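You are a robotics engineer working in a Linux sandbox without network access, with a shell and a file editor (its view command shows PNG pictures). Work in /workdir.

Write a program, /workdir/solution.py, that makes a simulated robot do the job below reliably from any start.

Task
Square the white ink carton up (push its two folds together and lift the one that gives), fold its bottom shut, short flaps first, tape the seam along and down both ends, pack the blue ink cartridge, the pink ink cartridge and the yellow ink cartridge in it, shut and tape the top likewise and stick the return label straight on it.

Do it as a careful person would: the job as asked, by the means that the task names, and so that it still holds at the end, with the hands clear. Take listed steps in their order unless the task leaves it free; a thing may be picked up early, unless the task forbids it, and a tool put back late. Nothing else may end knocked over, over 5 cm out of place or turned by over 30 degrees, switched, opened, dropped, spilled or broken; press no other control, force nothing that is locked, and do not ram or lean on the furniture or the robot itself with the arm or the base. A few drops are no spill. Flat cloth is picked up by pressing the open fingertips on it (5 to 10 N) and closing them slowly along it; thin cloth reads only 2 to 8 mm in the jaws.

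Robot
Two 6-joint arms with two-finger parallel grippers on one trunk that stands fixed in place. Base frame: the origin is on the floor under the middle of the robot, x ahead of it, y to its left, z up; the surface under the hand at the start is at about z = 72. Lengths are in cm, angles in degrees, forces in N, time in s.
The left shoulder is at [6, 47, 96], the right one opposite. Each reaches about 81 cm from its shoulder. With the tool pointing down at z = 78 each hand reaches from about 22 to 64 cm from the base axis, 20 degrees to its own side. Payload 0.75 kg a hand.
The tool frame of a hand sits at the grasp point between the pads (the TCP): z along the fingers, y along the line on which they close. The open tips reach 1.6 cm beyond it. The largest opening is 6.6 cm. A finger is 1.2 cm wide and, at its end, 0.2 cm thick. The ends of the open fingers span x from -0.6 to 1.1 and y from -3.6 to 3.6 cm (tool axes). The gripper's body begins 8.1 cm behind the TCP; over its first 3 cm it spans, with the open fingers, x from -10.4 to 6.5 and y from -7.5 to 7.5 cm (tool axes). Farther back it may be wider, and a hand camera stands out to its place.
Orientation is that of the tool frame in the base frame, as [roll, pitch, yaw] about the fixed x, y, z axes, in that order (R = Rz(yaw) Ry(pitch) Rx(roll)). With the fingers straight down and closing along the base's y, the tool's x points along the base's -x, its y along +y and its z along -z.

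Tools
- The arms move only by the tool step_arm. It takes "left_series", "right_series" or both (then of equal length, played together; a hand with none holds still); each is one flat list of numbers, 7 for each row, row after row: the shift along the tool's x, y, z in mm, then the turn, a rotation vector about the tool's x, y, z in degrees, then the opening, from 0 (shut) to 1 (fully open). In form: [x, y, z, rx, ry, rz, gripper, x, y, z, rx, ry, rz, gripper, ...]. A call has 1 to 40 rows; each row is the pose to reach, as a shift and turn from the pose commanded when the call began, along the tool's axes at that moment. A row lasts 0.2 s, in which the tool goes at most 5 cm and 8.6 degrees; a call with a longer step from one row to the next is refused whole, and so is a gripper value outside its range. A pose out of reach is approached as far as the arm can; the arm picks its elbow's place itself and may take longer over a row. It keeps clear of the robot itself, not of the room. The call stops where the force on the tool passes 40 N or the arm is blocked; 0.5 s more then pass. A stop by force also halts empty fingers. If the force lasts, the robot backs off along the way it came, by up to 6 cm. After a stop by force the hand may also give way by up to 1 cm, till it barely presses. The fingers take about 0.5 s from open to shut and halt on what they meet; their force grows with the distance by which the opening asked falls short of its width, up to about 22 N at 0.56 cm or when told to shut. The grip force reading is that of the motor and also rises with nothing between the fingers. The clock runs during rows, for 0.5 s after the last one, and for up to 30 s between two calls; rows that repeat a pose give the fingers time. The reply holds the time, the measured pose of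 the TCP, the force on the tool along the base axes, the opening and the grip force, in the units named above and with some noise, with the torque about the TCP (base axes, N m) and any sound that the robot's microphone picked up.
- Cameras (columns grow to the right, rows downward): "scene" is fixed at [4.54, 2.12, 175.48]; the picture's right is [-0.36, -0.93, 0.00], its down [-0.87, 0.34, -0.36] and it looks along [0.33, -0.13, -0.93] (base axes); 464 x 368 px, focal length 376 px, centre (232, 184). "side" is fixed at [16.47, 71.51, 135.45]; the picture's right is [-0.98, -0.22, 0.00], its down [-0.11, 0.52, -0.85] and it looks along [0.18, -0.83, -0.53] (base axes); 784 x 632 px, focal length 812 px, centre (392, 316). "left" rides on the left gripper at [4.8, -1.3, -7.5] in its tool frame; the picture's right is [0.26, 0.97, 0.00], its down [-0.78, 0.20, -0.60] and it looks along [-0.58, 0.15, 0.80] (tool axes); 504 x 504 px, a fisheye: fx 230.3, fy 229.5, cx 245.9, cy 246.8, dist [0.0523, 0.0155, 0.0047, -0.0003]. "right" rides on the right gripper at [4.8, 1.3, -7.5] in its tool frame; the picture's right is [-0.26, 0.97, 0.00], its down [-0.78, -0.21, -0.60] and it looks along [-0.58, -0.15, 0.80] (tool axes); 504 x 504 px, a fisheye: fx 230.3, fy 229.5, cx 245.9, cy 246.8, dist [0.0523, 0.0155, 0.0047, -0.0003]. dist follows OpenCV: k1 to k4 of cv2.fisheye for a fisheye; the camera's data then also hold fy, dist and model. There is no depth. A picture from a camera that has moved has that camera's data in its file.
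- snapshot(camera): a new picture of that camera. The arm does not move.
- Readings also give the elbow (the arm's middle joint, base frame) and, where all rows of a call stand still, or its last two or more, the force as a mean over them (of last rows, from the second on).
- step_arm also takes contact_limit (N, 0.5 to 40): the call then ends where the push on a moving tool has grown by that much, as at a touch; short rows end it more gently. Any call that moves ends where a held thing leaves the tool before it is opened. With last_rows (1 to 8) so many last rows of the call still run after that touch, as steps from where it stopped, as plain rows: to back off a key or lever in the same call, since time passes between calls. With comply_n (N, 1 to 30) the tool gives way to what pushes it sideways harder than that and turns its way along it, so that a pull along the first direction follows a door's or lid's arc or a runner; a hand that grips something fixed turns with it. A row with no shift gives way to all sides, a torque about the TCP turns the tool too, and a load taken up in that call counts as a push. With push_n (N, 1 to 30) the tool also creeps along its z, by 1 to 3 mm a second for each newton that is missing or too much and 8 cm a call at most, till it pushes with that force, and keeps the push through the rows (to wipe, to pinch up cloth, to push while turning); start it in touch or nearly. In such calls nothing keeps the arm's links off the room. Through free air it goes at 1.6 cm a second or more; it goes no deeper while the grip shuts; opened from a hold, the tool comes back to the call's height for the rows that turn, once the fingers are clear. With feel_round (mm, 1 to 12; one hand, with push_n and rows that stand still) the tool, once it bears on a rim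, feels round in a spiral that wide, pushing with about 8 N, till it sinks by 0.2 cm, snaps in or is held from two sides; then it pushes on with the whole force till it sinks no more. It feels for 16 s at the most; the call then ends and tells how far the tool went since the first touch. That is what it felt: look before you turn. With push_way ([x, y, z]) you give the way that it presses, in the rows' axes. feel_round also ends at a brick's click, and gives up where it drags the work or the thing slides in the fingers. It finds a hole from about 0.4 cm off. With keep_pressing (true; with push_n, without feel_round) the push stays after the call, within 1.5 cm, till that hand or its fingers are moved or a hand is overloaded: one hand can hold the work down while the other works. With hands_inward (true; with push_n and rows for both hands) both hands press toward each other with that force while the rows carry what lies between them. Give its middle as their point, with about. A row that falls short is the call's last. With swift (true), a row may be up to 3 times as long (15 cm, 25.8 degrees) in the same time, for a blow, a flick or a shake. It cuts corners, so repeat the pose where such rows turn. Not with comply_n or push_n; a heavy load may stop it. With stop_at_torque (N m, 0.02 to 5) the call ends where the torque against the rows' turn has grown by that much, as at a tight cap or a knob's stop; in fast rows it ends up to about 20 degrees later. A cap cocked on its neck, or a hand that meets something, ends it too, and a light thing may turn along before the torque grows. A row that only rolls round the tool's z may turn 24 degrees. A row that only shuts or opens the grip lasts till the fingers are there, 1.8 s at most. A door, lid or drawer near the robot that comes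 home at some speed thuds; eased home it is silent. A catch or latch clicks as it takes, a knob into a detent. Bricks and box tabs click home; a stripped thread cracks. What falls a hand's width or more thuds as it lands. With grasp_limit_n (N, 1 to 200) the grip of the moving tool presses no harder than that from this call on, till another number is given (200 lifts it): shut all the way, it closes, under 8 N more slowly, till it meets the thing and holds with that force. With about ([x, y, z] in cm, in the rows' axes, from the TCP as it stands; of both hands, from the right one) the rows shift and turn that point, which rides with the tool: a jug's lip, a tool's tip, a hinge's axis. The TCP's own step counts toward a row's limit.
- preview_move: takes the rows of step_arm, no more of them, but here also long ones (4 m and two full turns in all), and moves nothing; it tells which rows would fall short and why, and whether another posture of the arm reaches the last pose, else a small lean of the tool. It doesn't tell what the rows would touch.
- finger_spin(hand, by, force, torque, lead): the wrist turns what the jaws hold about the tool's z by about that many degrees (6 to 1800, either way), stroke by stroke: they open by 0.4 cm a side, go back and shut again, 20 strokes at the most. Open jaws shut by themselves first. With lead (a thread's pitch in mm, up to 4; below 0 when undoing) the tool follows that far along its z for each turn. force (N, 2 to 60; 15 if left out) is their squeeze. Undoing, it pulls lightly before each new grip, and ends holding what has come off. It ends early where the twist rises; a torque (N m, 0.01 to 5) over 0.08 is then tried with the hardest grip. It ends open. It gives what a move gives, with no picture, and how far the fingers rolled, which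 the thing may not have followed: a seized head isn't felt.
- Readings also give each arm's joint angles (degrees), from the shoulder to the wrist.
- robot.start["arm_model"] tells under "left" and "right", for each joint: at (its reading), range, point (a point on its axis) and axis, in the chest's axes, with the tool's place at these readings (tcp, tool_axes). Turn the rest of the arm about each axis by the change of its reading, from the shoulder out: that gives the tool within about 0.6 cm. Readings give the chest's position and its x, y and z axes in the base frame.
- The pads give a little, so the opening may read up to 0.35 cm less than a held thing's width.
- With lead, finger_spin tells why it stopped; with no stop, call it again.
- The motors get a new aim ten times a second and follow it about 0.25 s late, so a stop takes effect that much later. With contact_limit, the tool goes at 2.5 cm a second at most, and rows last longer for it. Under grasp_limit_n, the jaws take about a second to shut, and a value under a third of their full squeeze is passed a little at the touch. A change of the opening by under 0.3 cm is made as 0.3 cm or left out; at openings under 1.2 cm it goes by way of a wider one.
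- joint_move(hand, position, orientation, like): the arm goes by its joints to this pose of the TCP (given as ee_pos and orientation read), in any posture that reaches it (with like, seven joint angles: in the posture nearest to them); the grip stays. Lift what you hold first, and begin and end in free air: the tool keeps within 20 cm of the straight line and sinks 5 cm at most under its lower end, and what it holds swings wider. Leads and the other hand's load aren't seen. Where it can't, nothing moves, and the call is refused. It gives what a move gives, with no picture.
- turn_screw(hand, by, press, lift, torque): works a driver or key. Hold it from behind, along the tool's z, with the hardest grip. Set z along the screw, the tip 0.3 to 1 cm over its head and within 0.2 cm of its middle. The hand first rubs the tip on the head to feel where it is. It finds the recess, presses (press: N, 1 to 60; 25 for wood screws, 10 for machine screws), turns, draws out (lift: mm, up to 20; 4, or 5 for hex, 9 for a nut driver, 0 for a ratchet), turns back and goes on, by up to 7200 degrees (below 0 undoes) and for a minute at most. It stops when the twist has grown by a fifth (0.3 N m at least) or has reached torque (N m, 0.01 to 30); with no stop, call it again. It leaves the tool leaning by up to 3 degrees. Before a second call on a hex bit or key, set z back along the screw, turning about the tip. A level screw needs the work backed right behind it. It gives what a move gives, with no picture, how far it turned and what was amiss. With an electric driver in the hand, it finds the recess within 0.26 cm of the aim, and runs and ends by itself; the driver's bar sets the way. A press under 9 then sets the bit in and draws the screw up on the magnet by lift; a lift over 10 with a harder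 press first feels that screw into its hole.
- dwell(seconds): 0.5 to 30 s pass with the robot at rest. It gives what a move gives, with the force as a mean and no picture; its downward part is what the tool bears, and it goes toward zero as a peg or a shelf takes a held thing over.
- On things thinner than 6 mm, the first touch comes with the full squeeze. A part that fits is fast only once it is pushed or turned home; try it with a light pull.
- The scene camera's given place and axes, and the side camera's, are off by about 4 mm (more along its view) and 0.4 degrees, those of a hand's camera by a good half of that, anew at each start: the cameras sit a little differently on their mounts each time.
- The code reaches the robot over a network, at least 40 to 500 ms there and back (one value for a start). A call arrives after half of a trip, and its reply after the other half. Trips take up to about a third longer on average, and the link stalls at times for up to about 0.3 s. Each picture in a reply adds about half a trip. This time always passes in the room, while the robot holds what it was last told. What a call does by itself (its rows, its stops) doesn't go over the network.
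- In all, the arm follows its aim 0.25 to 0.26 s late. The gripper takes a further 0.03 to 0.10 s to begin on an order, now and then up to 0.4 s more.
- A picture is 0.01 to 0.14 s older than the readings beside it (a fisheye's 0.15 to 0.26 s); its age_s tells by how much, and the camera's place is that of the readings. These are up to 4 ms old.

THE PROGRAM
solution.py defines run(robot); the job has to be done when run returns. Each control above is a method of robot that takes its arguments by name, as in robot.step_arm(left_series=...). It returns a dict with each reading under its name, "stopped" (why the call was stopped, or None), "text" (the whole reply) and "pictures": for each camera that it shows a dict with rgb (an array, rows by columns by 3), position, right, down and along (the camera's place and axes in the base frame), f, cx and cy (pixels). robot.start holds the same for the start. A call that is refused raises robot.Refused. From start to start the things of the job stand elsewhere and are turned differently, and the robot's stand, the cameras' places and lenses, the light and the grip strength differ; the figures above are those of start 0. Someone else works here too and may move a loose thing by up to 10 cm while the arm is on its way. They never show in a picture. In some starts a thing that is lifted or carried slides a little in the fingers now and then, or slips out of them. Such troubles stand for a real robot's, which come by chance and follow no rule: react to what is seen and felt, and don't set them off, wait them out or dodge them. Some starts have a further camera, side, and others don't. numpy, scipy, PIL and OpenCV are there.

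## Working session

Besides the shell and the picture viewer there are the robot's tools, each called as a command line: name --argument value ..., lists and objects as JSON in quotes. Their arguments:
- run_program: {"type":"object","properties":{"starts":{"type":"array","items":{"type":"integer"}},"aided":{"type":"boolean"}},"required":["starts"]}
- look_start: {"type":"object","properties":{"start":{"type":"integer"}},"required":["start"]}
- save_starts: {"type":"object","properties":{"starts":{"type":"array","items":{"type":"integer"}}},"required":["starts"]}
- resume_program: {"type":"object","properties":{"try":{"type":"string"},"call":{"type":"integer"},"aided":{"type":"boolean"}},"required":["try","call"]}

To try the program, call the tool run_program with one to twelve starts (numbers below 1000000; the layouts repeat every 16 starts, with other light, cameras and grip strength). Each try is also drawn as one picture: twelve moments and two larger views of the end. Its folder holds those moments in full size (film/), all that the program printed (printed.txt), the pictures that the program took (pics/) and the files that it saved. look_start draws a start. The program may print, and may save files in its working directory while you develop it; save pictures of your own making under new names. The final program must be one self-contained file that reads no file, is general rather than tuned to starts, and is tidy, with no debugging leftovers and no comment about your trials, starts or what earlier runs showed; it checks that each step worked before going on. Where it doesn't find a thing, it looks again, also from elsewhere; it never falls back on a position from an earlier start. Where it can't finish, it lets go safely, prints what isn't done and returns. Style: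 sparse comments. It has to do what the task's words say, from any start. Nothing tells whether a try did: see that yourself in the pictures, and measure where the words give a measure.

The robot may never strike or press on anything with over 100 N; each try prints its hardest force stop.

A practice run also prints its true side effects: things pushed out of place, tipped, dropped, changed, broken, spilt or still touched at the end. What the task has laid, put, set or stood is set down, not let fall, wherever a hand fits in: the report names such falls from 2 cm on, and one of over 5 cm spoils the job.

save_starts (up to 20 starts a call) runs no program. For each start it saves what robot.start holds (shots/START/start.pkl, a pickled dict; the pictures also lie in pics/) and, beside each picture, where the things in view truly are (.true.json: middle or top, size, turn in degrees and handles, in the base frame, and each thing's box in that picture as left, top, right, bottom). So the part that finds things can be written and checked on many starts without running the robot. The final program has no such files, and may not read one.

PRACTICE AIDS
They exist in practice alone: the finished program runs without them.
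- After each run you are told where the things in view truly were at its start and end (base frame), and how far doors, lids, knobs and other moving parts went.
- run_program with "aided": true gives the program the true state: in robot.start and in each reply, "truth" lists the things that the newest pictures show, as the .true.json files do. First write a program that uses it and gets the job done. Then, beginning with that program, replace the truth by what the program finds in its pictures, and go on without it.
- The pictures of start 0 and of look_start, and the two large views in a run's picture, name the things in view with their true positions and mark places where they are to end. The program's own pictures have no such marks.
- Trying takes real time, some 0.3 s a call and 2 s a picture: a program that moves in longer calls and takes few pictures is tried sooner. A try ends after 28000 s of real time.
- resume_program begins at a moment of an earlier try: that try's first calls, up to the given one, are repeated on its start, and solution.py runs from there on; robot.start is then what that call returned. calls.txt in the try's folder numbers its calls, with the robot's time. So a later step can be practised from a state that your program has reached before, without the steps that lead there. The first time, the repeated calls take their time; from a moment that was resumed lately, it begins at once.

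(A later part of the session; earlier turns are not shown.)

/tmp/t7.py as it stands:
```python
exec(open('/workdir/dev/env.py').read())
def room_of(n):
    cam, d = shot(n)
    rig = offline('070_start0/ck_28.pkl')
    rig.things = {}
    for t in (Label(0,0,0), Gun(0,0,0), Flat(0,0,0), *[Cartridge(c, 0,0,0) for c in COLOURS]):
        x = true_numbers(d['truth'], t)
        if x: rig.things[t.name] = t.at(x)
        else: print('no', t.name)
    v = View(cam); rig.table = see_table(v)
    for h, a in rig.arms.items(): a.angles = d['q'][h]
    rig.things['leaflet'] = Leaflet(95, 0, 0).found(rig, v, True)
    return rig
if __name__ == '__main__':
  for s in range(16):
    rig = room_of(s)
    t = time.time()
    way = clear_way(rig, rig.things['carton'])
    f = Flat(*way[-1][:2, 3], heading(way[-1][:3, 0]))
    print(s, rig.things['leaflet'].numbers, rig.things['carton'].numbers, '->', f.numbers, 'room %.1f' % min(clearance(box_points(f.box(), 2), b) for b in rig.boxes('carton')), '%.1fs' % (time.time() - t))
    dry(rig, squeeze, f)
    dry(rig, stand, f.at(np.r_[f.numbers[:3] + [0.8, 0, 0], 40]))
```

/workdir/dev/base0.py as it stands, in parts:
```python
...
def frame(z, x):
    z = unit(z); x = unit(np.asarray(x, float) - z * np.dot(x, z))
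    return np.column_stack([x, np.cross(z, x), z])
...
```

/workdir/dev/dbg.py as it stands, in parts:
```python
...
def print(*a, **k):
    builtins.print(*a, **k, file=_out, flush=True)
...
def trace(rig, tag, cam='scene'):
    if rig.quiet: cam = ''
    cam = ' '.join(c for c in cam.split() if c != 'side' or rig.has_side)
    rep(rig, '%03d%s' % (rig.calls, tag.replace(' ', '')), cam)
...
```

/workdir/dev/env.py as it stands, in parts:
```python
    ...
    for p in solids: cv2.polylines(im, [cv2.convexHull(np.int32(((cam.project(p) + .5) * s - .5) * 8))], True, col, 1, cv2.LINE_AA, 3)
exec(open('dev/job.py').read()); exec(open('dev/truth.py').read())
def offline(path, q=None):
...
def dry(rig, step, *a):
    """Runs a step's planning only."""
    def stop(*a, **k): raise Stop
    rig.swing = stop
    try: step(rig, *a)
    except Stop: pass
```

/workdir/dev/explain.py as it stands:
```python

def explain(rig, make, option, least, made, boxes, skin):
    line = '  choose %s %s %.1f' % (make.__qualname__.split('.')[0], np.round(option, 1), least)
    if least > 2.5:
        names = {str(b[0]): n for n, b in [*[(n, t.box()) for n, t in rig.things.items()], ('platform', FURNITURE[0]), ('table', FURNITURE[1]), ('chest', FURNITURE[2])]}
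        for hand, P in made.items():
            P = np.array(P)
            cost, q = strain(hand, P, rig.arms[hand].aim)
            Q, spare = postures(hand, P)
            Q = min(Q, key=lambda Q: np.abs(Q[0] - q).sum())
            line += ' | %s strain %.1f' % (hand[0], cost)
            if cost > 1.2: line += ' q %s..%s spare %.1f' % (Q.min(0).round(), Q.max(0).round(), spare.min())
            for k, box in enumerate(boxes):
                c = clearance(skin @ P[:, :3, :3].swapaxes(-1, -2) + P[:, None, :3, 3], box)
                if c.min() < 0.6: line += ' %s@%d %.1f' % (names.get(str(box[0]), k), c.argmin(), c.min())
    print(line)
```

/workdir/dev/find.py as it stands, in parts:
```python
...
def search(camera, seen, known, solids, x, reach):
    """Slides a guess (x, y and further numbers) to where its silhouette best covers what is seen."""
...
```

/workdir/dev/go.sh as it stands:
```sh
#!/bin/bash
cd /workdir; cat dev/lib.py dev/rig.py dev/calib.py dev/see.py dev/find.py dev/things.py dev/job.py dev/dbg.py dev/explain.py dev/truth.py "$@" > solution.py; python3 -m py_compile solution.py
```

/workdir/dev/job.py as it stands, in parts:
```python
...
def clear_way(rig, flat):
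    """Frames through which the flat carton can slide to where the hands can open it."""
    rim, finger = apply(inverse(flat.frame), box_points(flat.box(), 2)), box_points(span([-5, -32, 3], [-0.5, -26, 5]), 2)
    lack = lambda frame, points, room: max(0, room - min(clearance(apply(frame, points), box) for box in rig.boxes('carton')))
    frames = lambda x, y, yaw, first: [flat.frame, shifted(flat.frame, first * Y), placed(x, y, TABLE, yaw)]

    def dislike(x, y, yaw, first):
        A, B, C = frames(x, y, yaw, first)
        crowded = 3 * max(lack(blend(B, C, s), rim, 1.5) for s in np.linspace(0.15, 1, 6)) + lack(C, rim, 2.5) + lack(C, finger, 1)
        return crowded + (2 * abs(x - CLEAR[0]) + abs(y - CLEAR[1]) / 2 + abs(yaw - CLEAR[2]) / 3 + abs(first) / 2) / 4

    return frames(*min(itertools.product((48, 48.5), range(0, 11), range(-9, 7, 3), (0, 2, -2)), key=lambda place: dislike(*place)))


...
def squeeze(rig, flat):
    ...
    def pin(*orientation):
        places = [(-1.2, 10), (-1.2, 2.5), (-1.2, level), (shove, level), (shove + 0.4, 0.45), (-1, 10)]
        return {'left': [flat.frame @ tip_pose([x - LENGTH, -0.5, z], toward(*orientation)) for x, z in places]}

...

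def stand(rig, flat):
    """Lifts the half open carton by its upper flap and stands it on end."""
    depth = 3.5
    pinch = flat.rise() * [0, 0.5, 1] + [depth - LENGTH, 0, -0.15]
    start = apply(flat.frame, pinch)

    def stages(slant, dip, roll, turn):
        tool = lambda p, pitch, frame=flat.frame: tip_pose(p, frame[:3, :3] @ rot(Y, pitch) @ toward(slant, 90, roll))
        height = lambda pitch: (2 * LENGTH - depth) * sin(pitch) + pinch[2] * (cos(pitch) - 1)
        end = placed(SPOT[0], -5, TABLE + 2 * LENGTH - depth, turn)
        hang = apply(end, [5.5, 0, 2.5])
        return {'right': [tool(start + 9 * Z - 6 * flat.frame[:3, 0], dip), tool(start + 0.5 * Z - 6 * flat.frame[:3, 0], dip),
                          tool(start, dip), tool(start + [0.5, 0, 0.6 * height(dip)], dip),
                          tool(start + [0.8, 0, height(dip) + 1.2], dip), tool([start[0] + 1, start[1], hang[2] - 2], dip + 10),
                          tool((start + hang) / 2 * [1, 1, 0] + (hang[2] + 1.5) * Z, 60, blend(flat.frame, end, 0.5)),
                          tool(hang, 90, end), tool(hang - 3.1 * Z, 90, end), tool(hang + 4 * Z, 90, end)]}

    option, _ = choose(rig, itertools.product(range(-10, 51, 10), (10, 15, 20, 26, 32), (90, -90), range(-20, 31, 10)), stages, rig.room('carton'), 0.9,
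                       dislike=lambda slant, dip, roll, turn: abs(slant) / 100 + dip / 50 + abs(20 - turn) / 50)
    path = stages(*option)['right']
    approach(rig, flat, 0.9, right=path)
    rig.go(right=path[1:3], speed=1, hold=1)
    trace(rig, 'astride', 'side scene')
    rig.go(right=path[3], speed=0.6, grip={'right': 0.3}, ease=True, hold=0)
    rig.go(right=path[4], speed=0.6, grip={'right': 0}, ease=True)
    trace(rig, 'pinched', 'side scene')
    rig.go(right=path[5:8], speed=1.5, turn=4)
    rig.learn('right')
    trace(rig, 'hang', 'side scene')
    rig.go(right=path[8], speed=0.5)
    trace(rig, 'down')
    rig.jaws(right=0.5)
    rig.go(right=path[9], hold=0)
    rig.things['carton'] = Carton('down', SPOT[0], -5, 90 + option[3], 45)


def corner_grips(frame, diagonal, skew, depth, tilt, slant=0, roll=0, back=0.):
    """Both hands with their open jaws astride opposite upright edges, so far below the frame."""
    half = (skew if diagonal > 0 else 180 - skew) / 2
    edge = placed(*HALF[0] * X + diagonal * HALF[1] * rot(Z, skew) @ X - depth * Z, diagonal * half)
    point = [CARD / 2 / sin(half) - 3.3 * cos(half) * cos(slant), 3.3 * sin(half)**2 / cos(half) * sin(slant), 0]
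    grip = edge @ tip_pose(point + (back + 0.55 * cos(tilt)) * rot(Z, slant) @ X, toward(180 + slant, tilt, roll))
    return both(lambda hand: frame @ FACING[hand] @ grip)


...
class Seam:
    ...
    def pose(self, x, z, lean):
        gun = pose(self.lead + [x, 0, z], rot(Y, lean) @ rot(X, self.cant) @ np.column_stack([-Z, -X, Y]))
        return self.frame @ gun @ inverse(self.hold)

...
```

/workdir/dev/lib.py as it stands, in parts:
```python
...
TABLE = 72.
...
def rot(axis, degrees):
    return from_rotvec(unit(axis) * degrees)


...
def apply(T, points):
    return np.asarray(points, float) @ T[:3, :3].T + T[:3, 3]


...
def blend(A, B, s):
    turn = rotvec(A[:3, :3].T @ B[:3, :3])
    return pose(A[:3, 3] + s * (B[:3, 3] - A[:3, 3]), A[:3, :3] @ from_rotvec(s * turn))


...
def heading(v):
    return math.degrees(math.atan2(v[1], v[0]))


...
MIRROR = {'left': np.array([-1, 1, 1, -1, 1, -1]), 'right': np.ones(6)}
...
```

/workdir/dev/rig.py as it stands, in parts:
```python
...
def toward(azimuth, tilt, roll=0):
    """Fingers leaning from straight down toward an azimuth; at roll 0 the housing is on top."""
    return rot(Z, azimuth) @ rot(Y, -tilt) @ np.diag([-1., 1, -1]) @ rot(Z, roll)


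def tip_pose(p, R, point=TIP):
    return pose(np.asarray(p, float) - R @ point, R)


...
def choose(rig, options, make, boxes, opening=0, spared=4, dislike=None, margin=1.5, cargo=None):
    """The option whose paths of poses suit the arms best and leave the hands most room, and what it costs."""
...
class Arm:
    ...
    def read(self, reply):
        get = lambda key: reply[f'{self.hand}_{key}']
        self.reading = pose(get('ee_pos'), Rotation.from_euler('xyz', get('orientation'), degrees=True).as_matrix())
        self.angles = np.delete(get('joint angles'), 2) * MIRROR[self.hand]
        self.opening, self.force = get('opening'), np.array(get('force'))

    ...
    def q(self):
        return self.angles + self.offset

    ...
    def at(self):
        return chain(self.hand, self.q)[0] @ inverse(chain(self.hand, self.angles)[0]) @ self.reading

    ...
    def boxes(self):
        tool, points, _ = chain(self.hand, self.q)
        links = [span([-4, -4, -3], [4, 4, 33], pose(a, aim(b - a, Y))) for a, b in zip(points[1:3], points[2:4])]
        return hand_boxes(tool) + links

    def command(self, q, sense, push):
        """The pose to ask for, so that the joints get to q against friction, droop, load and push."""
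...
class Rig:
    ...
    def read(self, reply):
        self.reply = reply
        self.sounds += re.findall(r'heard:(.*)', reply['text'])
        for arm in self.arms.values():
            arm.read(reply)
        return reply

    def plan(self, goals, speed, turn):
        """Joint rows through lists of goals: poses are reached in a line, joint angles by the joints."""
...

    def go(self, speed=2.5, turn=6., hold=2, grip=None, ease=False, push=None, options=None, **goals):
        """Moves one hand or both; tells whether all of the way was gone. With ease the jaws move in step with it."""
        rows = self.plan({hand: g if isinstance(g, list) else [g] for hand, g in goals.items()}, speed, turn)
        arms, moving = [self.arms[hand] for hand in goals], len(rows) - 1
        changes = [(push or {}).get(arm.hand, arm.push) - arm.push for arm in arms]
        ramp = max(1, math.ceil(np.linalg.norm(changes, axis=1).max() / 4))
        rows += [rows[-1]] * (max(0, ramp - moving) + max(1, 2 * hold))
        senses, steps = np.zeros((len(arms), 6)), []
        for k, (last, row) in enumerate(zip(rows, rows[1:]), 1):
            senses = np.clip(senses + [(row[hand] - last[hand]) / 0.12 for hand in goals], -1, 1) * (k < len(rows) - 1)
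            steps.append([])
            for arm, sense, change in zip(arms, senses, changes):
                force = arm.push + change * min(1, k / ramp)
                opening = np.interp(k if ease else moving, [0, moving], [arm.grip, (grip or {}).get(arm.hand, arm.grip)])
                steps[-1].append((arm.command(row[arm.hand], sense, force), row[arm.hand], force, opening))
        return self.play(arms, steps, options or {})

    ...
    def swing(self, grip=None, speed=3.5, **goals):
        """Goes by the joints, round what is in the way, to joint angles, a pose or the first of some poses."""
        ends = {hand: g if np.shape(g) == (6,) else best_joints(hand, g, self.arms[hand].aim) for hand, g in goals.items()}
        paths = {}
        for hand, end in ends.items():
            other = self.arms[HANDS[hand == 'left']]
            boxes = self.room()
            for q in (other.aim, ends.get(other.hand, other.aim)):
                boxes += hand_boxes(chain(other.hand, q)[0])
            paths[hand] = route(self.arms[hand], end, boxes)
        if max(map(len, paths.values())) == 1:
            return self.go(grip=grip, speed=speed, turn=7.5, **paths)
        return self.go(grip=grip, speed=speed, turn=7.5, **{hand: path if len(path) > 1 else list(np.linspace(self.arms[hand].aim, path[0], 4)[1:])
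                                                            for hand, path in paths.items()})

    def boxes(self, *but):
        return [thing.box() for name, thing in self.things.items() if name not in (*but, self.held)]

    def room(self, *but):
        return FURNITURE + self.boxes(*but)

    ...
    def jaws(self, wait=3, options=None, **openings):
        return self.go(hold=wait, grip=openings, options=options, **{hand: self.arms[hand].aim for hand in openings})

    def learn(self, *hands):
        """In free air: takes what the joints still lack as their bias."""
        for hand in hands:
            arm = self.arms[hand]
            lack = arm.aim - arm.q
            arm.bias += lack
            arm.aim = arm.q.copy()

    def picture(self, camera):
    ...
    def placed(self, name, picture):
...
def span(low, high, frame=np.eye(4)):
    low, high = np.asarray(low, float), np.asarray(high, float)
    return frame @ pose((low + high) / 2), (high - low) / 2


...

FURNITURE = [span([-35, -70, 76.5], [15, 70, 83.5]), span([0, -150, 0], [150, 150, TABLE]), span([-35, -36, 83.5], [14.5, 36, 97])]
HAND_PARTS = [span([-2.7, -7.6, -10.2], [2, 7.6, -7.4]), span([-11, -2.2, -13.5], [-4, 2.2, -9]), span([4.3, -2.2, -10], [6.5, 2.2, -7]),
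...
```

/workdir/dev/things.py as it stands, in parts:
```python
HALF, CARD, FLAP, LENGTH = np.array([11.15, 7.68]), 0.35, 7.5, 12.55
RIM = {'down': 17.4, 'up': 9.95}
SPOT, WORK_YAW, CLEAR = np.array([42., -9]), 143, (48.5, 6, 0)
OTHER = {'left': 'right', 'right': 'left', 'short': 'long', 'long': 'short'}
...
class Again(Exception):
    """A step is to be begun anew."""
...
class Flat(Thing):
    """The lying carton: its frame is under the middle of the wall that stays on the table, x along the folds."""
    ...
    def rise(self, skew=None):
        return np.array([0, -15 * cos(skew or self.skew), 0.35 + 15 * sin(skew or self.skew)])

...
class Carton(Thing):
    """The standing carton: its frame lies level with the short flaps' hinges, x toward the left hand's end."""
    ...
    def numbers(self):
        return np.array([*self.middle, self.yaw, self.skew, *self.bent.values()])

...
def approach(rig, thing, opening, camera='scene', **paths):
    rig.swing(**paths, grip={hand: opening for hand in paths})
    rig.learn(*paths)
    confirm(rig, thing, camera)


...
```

View /tmp/a.png

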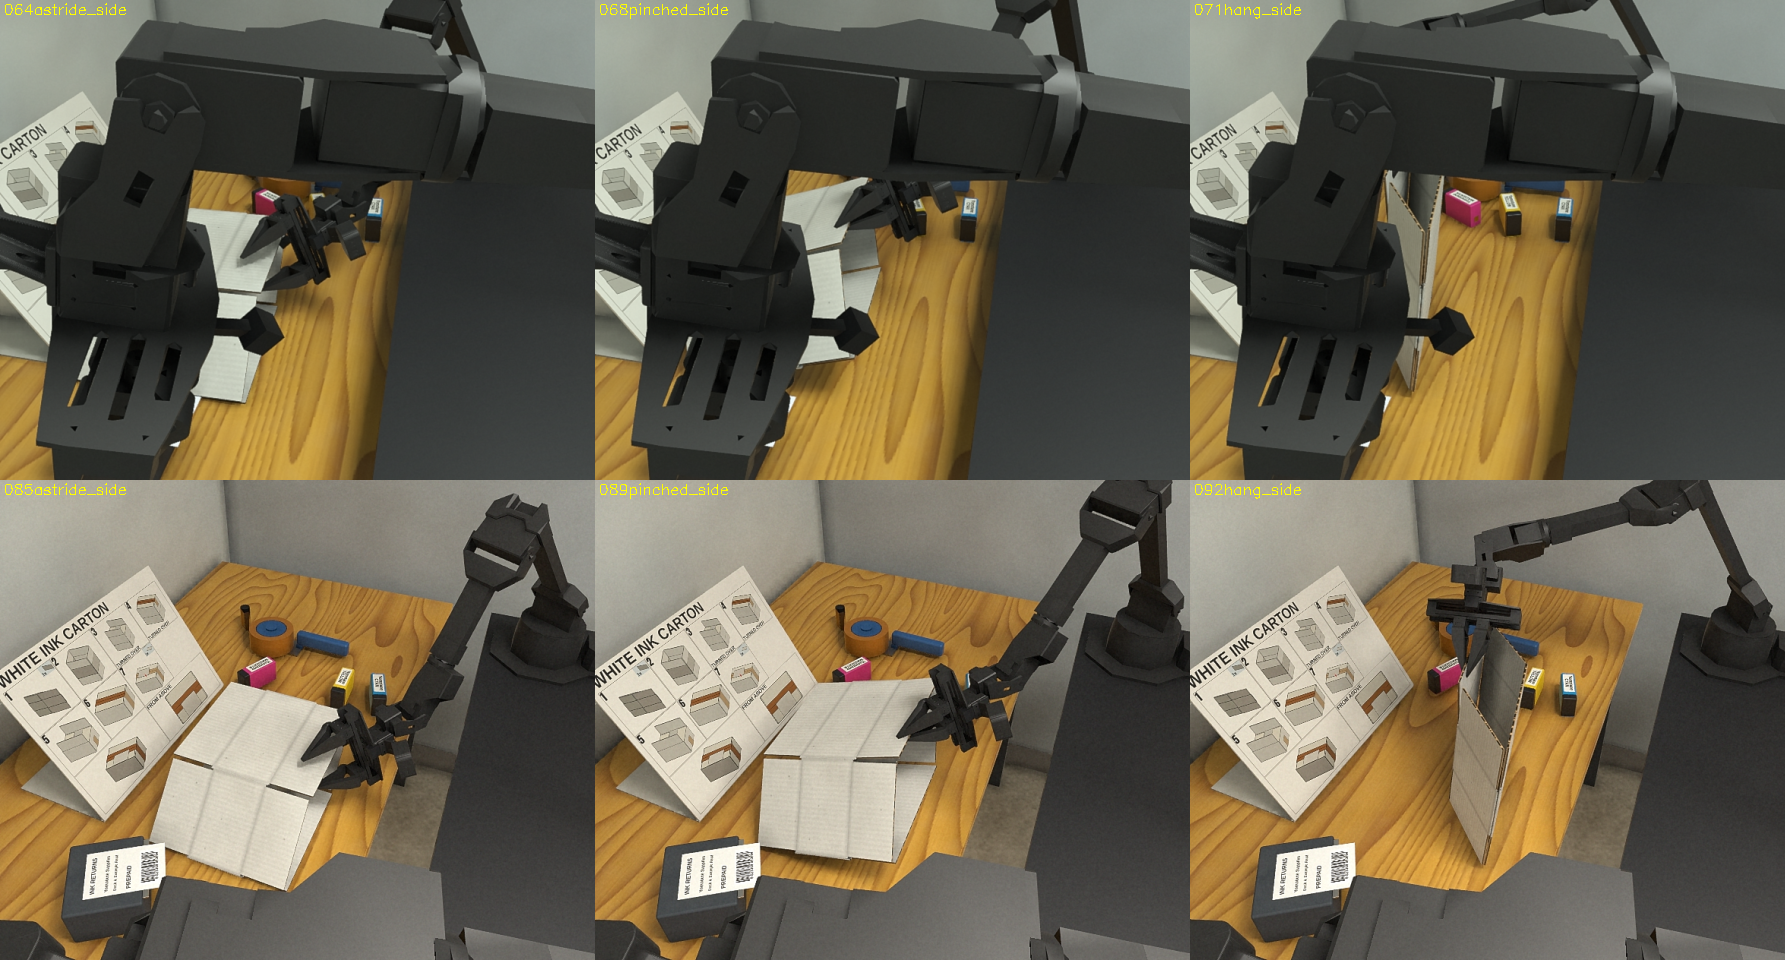

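```bash
cd /workdir; for r in $(grep -l "hang" runs/*/printed.txt runs/*/out.txt 2>/dev/null); do echo $r; grep -E "choose|astride|pinched|hang |down " $r | head -8 | cut -c1-200; done | tail -60
```

```text
runs/034_start11/out.txt
checkpoint hang call 101
runs/035_start11/out.txt
checkpoint hang call 96
runs/036_start11/out.txt
hang l 29.6,52.1,107.8 lag 0.2,-0.1,0.3 F -0,0,-1 | r 40.9,-4.0,98.8 lag 1.2,-0.3,0.5 F -2,-0,-5 |  bb=-3 fb=-1 ft=1 lb=2 lt=-1 LW=2
down l 29.6,52.1,107.8 lag 0.2,-0.1,0.3 F -0,1,-0 | r 41.0,-3.9,99.1 lag 1.4,-0.1,-0.3 F -4,-5,-2 |  bb=-3 fb=-1 ft=1 lb=2 lt=-1 LW=2
runs/037_start11/out.txt
hang l 29.6,52.1,107.8 lag 0.3,-0.0,0.3 F 2,-0,-1 | r 43.5,-3.5,97.6 lag 0.4,-0.6,-0.2 F 4,6,2 |  C=[33.9, 4.3, 86.7]/-110/89 bb=-1 ft=1 lt=-1 LW=49
down l 29.6,52.1,107.8 lag 0.3,-0.0,0.3 F 1,1,0 | r 43.6,-3.5,95.4 lag 0.4,-0.5,-1.0 F -0,0,1 |  C=[33.9, 4.2, 84.7]/-109/90 ft=1 lt=-1 LW=48
runs/070_start0/out.txt
  choose draw [300  14   0] 0.2
  choose draw [40  5  0] 0.2
  choose squeeze [ 10 -90] 2.2
  choose squeeze [ 0 90] 0.2
047pinched l 37.4,14.4,72.3 lag 0.2,0.1,-0.1 F -2,7,2 | r 42.6,-18.9,73.2 lag 0.1,-0.4,-0.0 F 1,-4,-0 |  C=[42.0, 4.1, 72.2]/-82/0 LW=2
  choose squeeze [ 10 -90] 2.3
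  choose squeeze [ 0 90] 0.2
073pinched l 37.8,15.4,72.3 lag 0.1,0.3,-0.1 F -2,7,2 | r 43.0,-17.9,73.2 lag 0.1,-0.3,-0.0 F -1,-8,-1 |  LW=2
runs/073_start0/out.txt
  choose squeeze [ 0 90] 5.0 | r strain 0.2 yellow cartridge@2 -0.5
  choose squeeze [ 0 46 90] 35.4 | l strain 0.7 platform@1 -2.3 chest@1 -6.1
  choose draw [ 0 14  0] 0.5
  choose draw [40  5  0] 0.3
  choose squeeze [ 0 90] 0.2
  choose squeeze [ 0 47 90] 0.8
  choose stand [ 50  20 -90  10] 1.8
064astride l 30.0,52.1,107.6 lag -0.1,-0.1,0.4 F 0,-0,1 | r 39.8,-0.8,82.2 lag -0.1,0.4,0.5 F -1,-1,-0 |  C=[49.3, 4.8, 72.2]/-88/0 LW=43
runs/073_start9/out.txt
  choose squeeze [ 20 -90] 2.3
  choose squeeze [-10  46  90] 1.1
  choose draw [340  14   0] 0.5
  choose draw [20 14  0] 0.3
  choose squeeze [ 0 90] 0.4
  choose squeeze [ 0 47 90] 0.7
  choose squeeze [ 0 90] 0.3
  choose squeeze [ 0 47 90] 0.6
```

```bash
cd /workdir; cat runs/037_start11/out.txt | cut -c1-200 | head -40; grep -n "def stand" -A32 runs/037_start11/solution.py | head -60; ls runs/037_start11 | head -40; ls dev/e2[4-9].py dev/e3*.py; grep -ln "stand(" dev/e*.py
```

```text
  !! near left label feeder -0.4
shut l 29.6,52.1,107.8 lag 0.2,-0.0,0.2 F 1,0,1 | r 40.2,-5.6,89.3 lag 0.3,-0.1,0.1 F 0,0,-1 |  C=[46.4, 0.1, 76.1]/-89/20 bb=-2 ft=2 lt=-1 LW=40
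0.23
hang l 29.6,52.1,107.8 lag 0.3,-0.0,0.3 F 2,-0,-1 | r 43.5,-3.5,97.6 lag 0.4,-0.6,-0.2 F 4,6,2 |  C=[33.9, 4.3, 86.7]/-110/89 bb=-1 ft=1 lt=-1 LW=49
[ 48.04  42.12  38.89   3.5   89.26 -21.83]
down l 29.6,52.1,107.8 lag 0.3,-0.0,0.3 F 1,1,0 | r 43.6,-3.5,95.4 lag 0.4,-0.5,-1.0 F -0,0,1 |  C=[33.9, 4.2, 84.7]/-109/90 ft=1 lt=-1 LW=48
stood l 29.6,52.1,107.8 lag 0.3,-0.0,0.3 F 1,-0,0 | r 43.2,-4.7,101.3 lag 0.4,-0.5,-0.0 F 7,7,4 |  C=[34.1, 4.3, 84.6]/-109/90 lt=-1 LW=47
checkpoint stood call 97
[37.68 14.7  72.  ] [ 37.58 -19.33  72.  ] 47.1
pre l 37.3,18.0,83.7 lag 0.0,0.0,0.0 F -2,-0,1 | r 37.7,-22.1,84.2 lag -0.0,-0.0,-0.1 F 1,0,-2 |  C=[34.1, 4.3, 84.6]/-109/90 ft=1 lt=-1 LW=47
t47 l 39.0,11.8,84.1 lag -1.0,-0.9,-0.1 F 0,14,3 | r 38.1,-16.6,84.0 lag -0.8,1.0,-0.0 F -1,-14,4 |  C=[34.4, 4.2, 84.6]/-112/90 bt=2 lt=-1 LW=52
t70 l 39.1,11.7,84.1 lag -1.1,-1.0,-0.1 F -2,16,3 | r 38.3,-16.4,84.0 lag -1.0,1.1,-0.0 F -2,-16,1 |  C=[34.3, 4.1, 84.6]/-113/90 bt=2 lt=-1 LW=55
t90 l 39.8,11.0,84.0 lag -1.8,-1.7,-0.0 F -2,26,6 | r 39.1,-16.0,84.0 lag -1.8,2.0,-0.0 F 6,-25,4 |  C=[34.5, 3.5, 84.6]/-116/90 bt=3 lt=-1 LW=65
  !! 108 ['stopped in row 4 (left hand): the held thing left the tool; the commanded pose is now the measured one']
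t110 l 38.6,7.7,84.4 lag -0.0,-0.0,-0.0 F -0,2,0 | r 37.4,-12.5,84.0 lag -0.0,0.0,0.0 F 0,-0,-0 |  C=[30.7, 0.3, 84.6]/-134/90 bt=1 lt=-1 LW=115
t125 l 38.3,6.0,84.0 lag -0.3,-0.1,-0.0 F 2,1,-2 | r 37.2,-10.9,83.7 lag 0.1,0.3,0.3 F -2,-2,1 |  C=[30.1, -1.0, 84.6]/-138/90 bt=1 lt=-1 LW=129
t135 l 38.5,5.0,84.2 lag -0.6,-0.2,-0.2 F 1,2,-0 | r 37.3,-10.0,83.6 lag 0.0,0.5,0.4 F 0,-4,-1 |  C=[30.3, -1.0, 84.7]/-144/90 bt=1 lt=-1 LW=135
b110 l 38.3,7.6,84.2 lag -0.3,-0.1,-0.2 F 1,0,-0 | r 37.3,-12.3,83.6 lag 0.0,0.1,0.4 F 2,-0,-1 |  C=[30.6, 0.4, 84.6]/-137/90 bt=1 lt=-1 LW=117
b95 l 38.0,9.1,84.0 lag -0.0,-0.1,-0.0 F -2,1,0 | r 37.4,-13.7,83.8 lag -0.1,0.1,0.2 F 1,1,-1 |  C=[30.7, 1.1, 84.6]/-129/90 bt=1 lt=-1 LW=104
b80 l 38.0,10.0,84.2 lag -0.1,0.1,-0.2 F 1,-1,-1 | r 37.3,-14.7,83.9 lag 0.0,-0.0,0.1 F 4,2,-1 |  C=[30.9, 1.8, 84.6]/-126/90 bt=1 lt=-1 LW=94
free l 37.4,14.0,83.9 lag -0.0,0.1,0.1 F -1,0,-2 | r 37.9,-18.7,83.8 lag 0.0,0.0,0.2 F 3,1,-2 |  C=[30.9, 1.8, 84.6]/-126/90 bt=1 lt=-1 LW=94
checkpoint square call 121
657:def standing(r):
658-    c = carton(r)
659-    t = c['']
660-    th = c['left wall']['now']
661-    F = pose([*t['centre'][:2], 72], rot(Z, t['yaw'] + 90))
662-    side = 15 * np.array([math.sin(math.radians(th)), -math.cos(math.radians(th)), 0])
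663-    return apply(F, [11 * Y, -11 * Y + side]), th
664-def run(robot):
665-    rig = Rig(robot)
666-    rig.load('033_start11/ck_a90.pkl', 83)
667-    def R(t, c='scene'):
668-        rep(rig, t, c)
669-    rig.go(left=shifted(rig.left.goal, [0, -5, 16]), right=shifted(rig.right.goal, [0, -3, 14]), speed=1.5)
670-    G = toward(10, 90, -90)
671-    true_boxes(rig, rig.snap('scene', 's0'))
672-    rig.boxes['carton'] = span([37, -24, 72], [62.5, 13, 81.5])
673-    P = lambda p, up, yaw=0: pose(p, rot(Z, yaw) @ rot(Y, up) @ G)
674-    T = P([38.3, -5.6, 80.5], 22)
675-    path = [shifted(T, -T[:3, 2] * 6), T, P([39.5, -5.6, 97], 22), P([42, -5.6, 101], 55), P([44, -4, 99], 90, -20)]
676-    rig.swing(right=path, left=PARKED['left'], grip={'right': .8})
677-    rig.learn('right')
678-    rig.go(right=T, speed=1)
679-    rig.go(right=P([39.0, -5.6, 86], 22), speed=.6, grip={'right': .3})
680-    rig.go(right=P([39.0, -5.6, 90], 22), speed=.6, grip={'right': 0})
681-    R('shut', 'side')
682-    print(rig.right.opening)
683-    rig.go(right=path[2:], speed=1.5, turn=4)
684-    R('hang', 'side')
685-    print(rig.right.q)
686-    rig.go(right=P([44, -4, 96], 90, -20), speed=.6)
687-    R('down', 'side')
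688-    rig.jaws(right=.5)
689-    rig.go(right=shifted(rig.right.goal, -rig.right.goal[:3, 2] * 7))
b110_scene.pkl
b110_scene.png
b80_scene.pkl
b80_scene.png
b95_scene.pkl
b95_scene.png
calls.txt
ck_square.pkl
ck_stood.pkl
down_side.pkl
down_side.png
film
film.png
free_side.pkl
free_side.png
hang_side.pkl
hang_side.png
out.txt
pics
pre_scene.pkl
pre_scene.png
printed.txt
replies.txt
s0_scene.pkl
s0_scene.png
s_scene.pkl
s_scene.png
shut_side.pkl
shut_side.png
solution.py
stood_side.pkl
stood_side.png
t110_scene.pkl
t110_scene.png
t125_scene.pkl
t125_scene.png
t135_scene.pkl
t135_scene.png
t47_scene.pkl
t47_scene.png
dev/e24.py
dev/e25.py
dev/e26.py
dev/e27.py
dev/e28.py
dev/e29.py
dev/e3.py
dev/e30.py
dev/e31.py
dev/e32.py
dev/e33.py
dev/e34.py
dev/e35.py
dev/e36.py
dev/e37.py
dev/e38.py
dev/e39.py
dev/e3b.py
```

View /workdir/start0/pics/000_side.png

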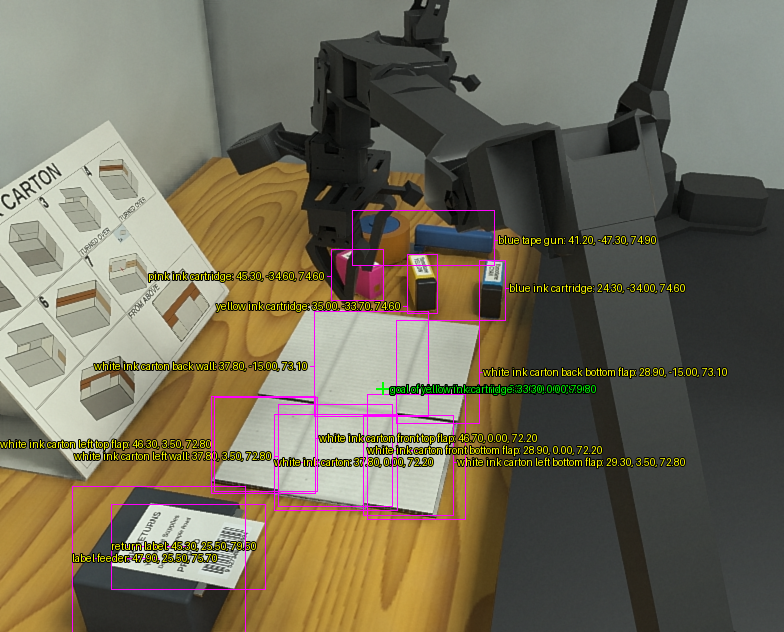

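```bash
cd /workdir; cp dev/job.py dev/job_073.py; cp dev/rig.py dev/rig_073.py; python3 - <<'EOF'
import re
p='dev/job.py'; s=open(p).read()
a=s.index('def stand(rig, flat):'); b=s.index('def corner_grips(')
s=s[:a]+'''def stand(rig, flat):
    """Tips the half open carton over its far end by its upper flap, lifts it and stands it on that end."""
    depth, edge = 3, flat.frame @ pose(LENGTH * X)
    pinch = flat.rise() * [0, 0.5, 1] + [depth - 2 * LENGTH, 0, -0.15]
    tipped = lambda pitch: apply(edge, rot(Y, pitch) @ pinch)

    def stages(slant, dip, roll, turn):
        tool = lambda p, pitch, frame=edge: tip_pose(p, frame[:3, :3] @ rot(Y, pitch) @ toward(slant, 90, roll))
        end = placed(SPOT[0], -6, TABLE + 2 * LENGTH - depth, turn)
        outside, down = tipped(0) - (depth + 0.5) * edge[:3, 0], apply(end, [5.3, 0, 0.3])
        return {'right': [tool(outside + 9 * Z, dip), tool(outside + 0.5 * Z, dip), tool(tipped(0), dip), tool(tipped(0.6 * dip), dip), tool(tipped(dip + 2), dip),
                          tool(tipped(dip) * [1, 1, 0] - 2 * X + (down[2] + 1) * Z, dip + 12),
                          tool((tipped(dip) + down) / 2 * [1, 1, 0] - X + (down[2] + 5) * Z, 62, blend(edge, end, 0.5)),
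                          tool(down + 4 * Z, 90, end), tool(down, 90, end), tool(down + 6 * Z, 90, end)]}

    option, _ = choose(rig, itertools.product(range(0, 31, 5), (18, 22, 26, 30), (90, -90), range(-10, 41, 10)), stages, rig.room('carton'), 0.9,
                       dislike=lambda slant, dip, roll, turn: abs(slant) / 100 + dip / 50 + abs(20 - turn) / 50)
    path = stages(*option)['right']
    approach(rig, flat, 0.9, right=path)
    rig.go(right=path[1:3], speed=1, hold=1)
    trace(rig, 'astride', 'side scene')
    rig.go(right=path[3], speed=0.6, grip={'right': 0.3}, ease=True, hold=0)
    rig.go(right=path[4], speed=0.6, grip={'right': 0}, ease=True)
    trace(rig, 'pinched', 'side scene')
    rig.go(right=path[5:8], speed=1.5, turn=4)
    rig.learn('right')
    trace(rig, 'hang', 'side scene')
    rig.go(right=path[8], speed=0.5, hold=1)
    trace(rig, 'down')
    rig.jaws(right=0.4)
    rig.go(right=path[9], hold=0)
    rig.things['carton'] = Carton('down', SPOT[0], -6, 90 + option[3], 45)


'''+s[b:]
open(p,'w').write(s)

p='dev/rig.py'; s=open(p).read()
a=s.index("        if max(map(len, paths.values())) == 1:"); b=s.index("    def boxes(self, *but):")
s=s[:a]+'''        count = max(map(len, paths.values()))
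        rows = self.plan({hand: path if len(path) == count else np.linspace(self.arms[hand].aim, path[0], count + 1)[1:] for hand, path in paths.items()}, speed, 7.5)
        straight = lambda row: [hand for hand in row if abs(row[hand][4]) < 12]
        runs = [list(run) for _, run in itertools.groupby(rows, key=lambda row: bool(straight(row)))]
        for run, after in zip(runs, [*runs[1:], rows[-1:]]):
            if straight(run[0]):
                for hand in {hand for row in run for hand in straight(row)}:
                    self.cross(self.arms[hand], after[0][hand])
            elif not self.follow([{hand: self.arms[hand].aim for hand in paths}, *run], grip=grip):
                break
        if max(np.abs(self.arms[hand].q - end).max() for hand, end in ends.items()) > 12:
            raise Again('an arm did not get where it should')

    def cross(self, arm, q):
        """Near a straight wrist the arm can't follow poses, so it is led by its joints."""
        T = arm.command(q, 0, arm.push)
        try:
            self.read(self.robot.joint_move(hand=arm.hand, position=T[:3, 3].tolist(), like=np.insert((q - arm.offset) * MIRROR[arm.hand], 2, 0).tolist(),
                                            orientation=Rotation.from_matrix(T[:3, :3]).as_euler('xyz', degrees=True).tolist()))
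            arm.sent, arm.aim = T, q
        except self.robot.Refused:
            print('  !! refused')  #D
            self.go(**{arm.hand: q})

'''+s[b:]
old=s[s.index("    def go(self, speed"):s.index("        changes = [(push")]
new='''    def go(self, speed=2.5, turn=6., hold=2, grip=None, ease=False, push=None, options=None, **goals):
        """Moves one hand or both; tells whether all of the way was gone. With ease the jaws move in step with it."""
        rows = self.plan({hand: g if isinstance(g, list) else [g] for hand, g in goals.items()}, speed, turn)
        return self.follow(rows, hold, grip, ease, push, options)

    def follow(self, rows, hold=2, grip=None, ease=False, push=None, options=None):
        arms, moving = [self.arms[hand] for hand in rows[0]], len(rows) - 1
'''
s=s.replace(old,new)
s=s.replace("(row[hand] - last[hand]) / 0.12 for hand in goals]","(row[hand] - last[hand]) / 0.12 for hand in row]")
s=s.replace('''            lack = arm.aim - arm.q
            arm.bias += lack
            arm.aim = arm.q.copy()
''','''            if np.abs(arm.aim - arm.q).max() < 4:
                arm.bias, arm.aim = arm.bias + arm.aim - arm.q, arm.q
''')
open(p,'w').write(s)
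EOF
grep -n "joint_move" -r runs/*/calls.txt | head -5; grep -n "like=" dev/*.py | head
cat > /tmp/t8.py <<'EOF'
exec(open('/tmp/t7.py').read().split("if __name__")[0])
for s in (0, 3, 9, 11):
    rig = room_of(s)
    way = clear_way(rig, rig.things['carton'])
    f = Flat(*way[-1][:2, 3], heading(way[-1][:3, 0]))
    dry(rig, stand, f.at(np.r_[f.numbers[:3] + [0.5, 0, 0], 43]))
rig = room_of(0)
import io, contextlib
def cost(step, *a):
    out = io.StringIO()
    with contextlib.redirect_stdout(out): dry(rig, step, *a)
    return float(re.search(r'\] ([\d.]+)', out.getvalue())[1])
for yaw in (80, 90, 100, 110, 120, 130):
    print('yaw', yaw)
    for x in (34, 37, 40, 43, 46):
        print(x, ' '.join('%5.1f' % cost(overbend, Carton('down', x, y, yaw, 45)) for y in (-12, -8, -4, 0, 4)))
EOF
python3 /tmp/t8.py
```

```text
runs/002_start0/calls.txt:5:5 4.8 s joint_move
runs/002_start0/calls.txt:8:8 9.3 s joint_move
runs/002_start0/calls.txt:11:11 13.4 s joint_move
runs/002_start0/calls.txt:13:13 15.2 s joint_move
runs/002_start0/calls.txt:15:15 18.1 s joint_move
dev/e25.py:16:        k, cost = choose(rig.arms[h], [[P(h, o, *p) for p in ((8.8, 6), (8.8, -2.6), (10.6, -2.6))] for o in options], boxes, 1, dislike=[abs(abs(o[0]) - 90) / 100 + abs(o[2]) / 20 for o in options])
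dev/e26.py:17:        k, cost = choose(rig.arms[h], [[P(h, o, *p) for p in ((8.8, 6), (8.8, -2.2), (10.6, -2.2))] + [P(h, o, 10.6, 8, blend(C, D, s)) for s in (.5, 1)] for o in options], boxes, 1, margin=2, dislike=[abs(abs(o[0]) - 90) / 100 + abs(o[2]) / 20 for o in options])
dev/job.py:65:    option, cost = choose(rig, itertools.product((0, 10, 20), (90, -90)), lifter, rig.room('carton'), 1, dislike=lambda lean, roll: lean / 50)
dev/job.py:69:                          dislike=lambda azimuth, tilt, roll: abs(azimuth) / 50)
dev/job.py:109:                       dislike=lambda slant, dip, roll, turn: abs(slant) / 100 + dip / 50 + abs(20 - turn) / 50)
dev/job.py:154:                       dislike=lambda tilt, slant: abs(slant) / 20)
dev/job.py:188:                       dislike=lambda tilt, x, y, sense, way: (70 - tilt) / 30 + abs(y + 4) / 20 + (100 - way) / 100)
dev/job.py:229:                       dislike=lambda diagonal, part, tilt, slant: abs(turn) * (1 - part) / 5 + abs(slant) / 80)
dev/job.py:247:                       dislike=lambda azimuth, tilt, roll: tilt / 200)
dev/job.py:308:                       dislike=lambda azimuth, tilt, along: abs(abs(azimuth) - 90) / 100 + abs(along) / 20)
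  choose stand [ 30  30 -90  10] 2.2
  choose stand [ 30  30 -90  10] 2.2
  choose stand [ 30  30 -90  10] 3.1 | r strain 0.6 chest@1 0.3
  choose stand [ 30  30 -90  10] 2.2
yaw 80
34   0.7   0.7   0.7   0.7   0.7
37   0.6   0.6   0.7   0.8   0.8
40   0.8   0.7   0.8   0.9   1.1
43   1.1   0.9   1.0   1.1   1.3
46   1.4   1.2   1.2   1.3   1.5
yaw 90
34   1.0   1.0   0.9   1.0   1.3
37   0.7   0.8   1.0   1.2   1.3
40   0.9   1.0   1.1   1.3   1.5
43   1.3   1.3   1.5   1.6   1.7
46   1.8   1.6   1.7   1.9   2.0
yaw 100
34   1.6   1.6   1.8   1.9   2.0
37   1.2   1.3   1.6   1.7   1.9
40   1.4   1.5   1.6   1.9   1.9
43   1.8   1.8   2.0   2.1   2.2
46   2.3   2.1   2.2   2.4   2.7
yaw 110
34  16.8  16.7  16.6  16.9  17.2
37   5.1   4.9   4.8   5.0   5.2
40   2.0   2.0   2.2   2.4   2.8
43   2.4   2.4   2.6   3.0   8.5
46   3.9   3.7   4.9  15.1  20.4
yaw 120
34  31.3  31.3  31.5  31.8  32.4
37  21.0  20.9  20.9  21.3  23.8
40   9.9   9.8  10.8  16.1  24.9
43  16.1  17.2  19.3  22.0  26.2
46  26.6  26.8  28.6  31.2  34.5
yaw 130
34  32.3  32.4  34.2  42.4  48.7
37  41.3  45.6  48.6  52.5  57.2
40  43.1  44.6  48.1  51.1  55.6
43  43.3  44.4  46.2  48.8  53.0
46  50.5  51.4  53.1  55.5  59.1
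```

```bash
cd /workdir; python3 - <<'EOF'
p='dev/rig.py'; s=open(p).read()
s=s.replace("span([-35, -36, 83.5], [14.5, 36, 97])]","span([-35, -36, 83.5], [15, 36, 97])]")
open(p,'w').write(s)
p='dev/job.py'; s=open(p).read()
s=s.replace("itertools.product((48, 48.5), range(0, 11)","itertools.product((48, 48.5, 49, 49.5), range(0, 11)")
s=s.replace("(2 * abs(x - CLEAR[0])","(3 * abs(x - CLEAR[0])")
s=s.replace("[(-1.2, 10), (-1.2, 2.5), (-1.2, level)","[(-1, 10), (-1, 2.5), (-1, level)")
s=s.replace("abs(20 - turn) / 50","abs(turn) / 50").replace("range(-10, 41, 10)), stages","range(-20, 21, 10)), stages")
open(p,'w').write(s)
p='dev/things.py'; s=open(p).read()
s=s.replace("(48.5, 6, 0)","(49.5, 6, 0)")
open(p,'w').write(s)
p='dev/explain.py'; s=open(p).read()
s=s.replace("if least > 2.5:","if least > globals().get('LOUD', 2.5):").replace("c.min() < 0.6","c.min() < (0.6 if least > 2.5 else 1.5)")
open(p,'w').write(s)
EOF
cat > /tmp/t8.py <<'EOF'
exec(open('/tmp/t7.py').read().split("if __name__")[0])
LOUD=0.9
for s in range(16):
    rig = room_of(s)
    way = clear_way(rig, rig.things['carton'])
    f = Flat(*way[-1][:2, 3], heading(way[-1][:3, 0]))
    print(s, rig.things['leaflet'].numbers, rig.things['carton'].numbers, '->', f.numbers)
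    dry(rig, squeeze, f)
    dry(rig, stand, f.at(np.r_[f.numbers[:3] + [0.5, 0, 0], 43]))
EOF
python3 /tmp/t8.py
```

```text
0 [64.4  -7.51 -0.25] [37.8 -0.  -0.   2. ] -> [49.5  6.   0.   2. ]
  choose squeeze [ 0 90] 0.4
  choose squeeze [ 0 47 90] 0.7
  choose stand [ 25  30 -90   0] 1.4 | r strain 0.6
no gun
1 [ 72.33 -16.55  12.76] [39.91  3.8   1.72  2.  ] -> [49.5  4.   0.   2. ]
  choose squeeze [ 0 90] 0.2
  choose squeeze [ 0 47 90] 0.8
  choose stand [ 25  30 -90   0] 1.5 | r strain 0.7
2 [68.61 -6.9  -0.2 ] [42.8 -0.  -0.   2. ] -> [49.5  5.   0.   2. ]
  choose squeeze [ 0 90] 0.3
  choose squeeze [ 0 47 90] 0.8
  choose stand [ 25  30 -90   0] 1.5 | r strain 0.6
3 [70.01 -7.01 -0.69] [ 47.53   3.48 -12.65   2.  ] -> [49.5  5.   0.   2. ]
  choose squeeze [ 0 90] 0.3
  choose squeeze [ 0 47 90] 0.8
  choose stand [ 25  30 -90   0] 1.5 | r strain 0.6
4 [63.15 -7.23 -0.15] [37.8 -0.  -0.   2. ] -> [48.5  6.   0.   2. ]
  choose squeeze [ 0 90] 0.3
  choose squeeze [ 0 47 90] 0.7
  choose stand [ 30  30 -90   0] 2.1 | r strain 0.9 chest@1 1.2
no gun
5 [63.2  -7.17 -0.02] [37.8 -0.  -0.   2. ] -> [48.5  6.   0.   2. ]
  choose squeeze [ 0 90] 0.3
  choose squeeze [ 0 47 90] 0.7
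  choose stand [ 30  30 -90   0] 2.1 | r strain 0.9 chest@1 1.2
6 [63.99 -7.28 -0.17] [37.8 -0.  -0.   2. ] -> [49.  6.  0.  2.]
  choose squeeze [ 0 90] 0.3
  choose squeeze [ 0 47 90] 0.7
  choose stand [ 30  30 -90   0] 1.8 | r strain 0.9
no gun
7 [ 64.47 -16.78  -5.28] [43.96 -1.   -0.57  2.  ] -> [49.  4.  0.  2.]
  choose squeeze [10 90] 1.0 | r strain 0.2 pink cartridge@2 0.9
  choose squeeze [ 0 47 90] 0.8
  choose stand [ 25  30 -90   0] 1.9 | r strain 0.6 chest@1 1.1
8 [68.02 -8.17 -6.86] [ 49.03   1.93 -21.16   2.  ] -> [49.5  5.   0.   2. ]
  choose squeeze [ 0 90] 0.3
  choose squeeze [ 0 47 90] 0.8
  choose stand [ 25  30 -90   0] 1.5 | r strain 0.6
9 [70.82 -4.19 -2.51] [ 46.01   0.5  -19.89   2.  ] -> [49.5  6.  -9.   2. ]
  choose squeeze [ 0 90] 0.3
  choose squeeze [ 0 47 90] 0.6
  choose stand [ 30  30 -90   0] 3.1 | r strain 0.5 chest@1 0.3
no gun
10 [69.82 -4.57  1.03] [40.19  8.82  6.34  2.  ] -> [49.5  6.   0.   2. ]
  choose squeeze [ 0 90] 0.4
  choose squeeze [ 0 47 90] 0.7
  choose stand [ 25  30 -90   0] 1.4 | r strain 0.6
11 [74.01 -7.38  0.26] [47.8 -0.  -0.   2. ] -> [49.5  5.   0.   2. ]
  choose squeeze [ 0 90] 0.3
  choose squeeze [ 0 47 90] 0.8
  choose stand [ 25  30 -90   0] 1.5 | r strain 0.6
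12 [63.19 -6.83  0.13] [37.8 -0.  -0.   2. ] -> [48.5  6.   0.   2. ]
  choose squeeze [ 0 90] 0.3
  choose squeeze [ 0 47 90] 0.7
  choose stand [ 30  30 -90   0] 2.1 | r strain 0.9 chest@1 1.2
13 [65.77 -7.1  -0.13] [37.8 -0.  -0.   2. ] -> [49.5  5.   0.   2. ]
  choose squeeze [ 0 90] 0.3
  choose squeeze [ 0 47 90] 0.8
  choose stand [ 25  30 -90   0] 1.5 | r strain 0.6
14 [63.45 -8.17 -0.02] [46.29  4.8  -3.43  2.  ] -> [48.5  6.   0.   2. ]
  choose squeeze [ 0 90] 0.3
  choose squeeze [ 0 47 90] 0.7
  choose stand [ 30  30 -90   0] 2.1 | r strain 0.9 chest@1 1.2
15 [ 68.3  -10.8    6.27] [44.32 -1.52 18.62  2.  ] -> [49.5  5.   0.   2. ]
  choose squeeze [ 0 90] 0.3
  choose squeeze [ 0 47 90] 0.8
  choose stand [ 25  30 -90   0] 1.5 | r strain 0.6
```

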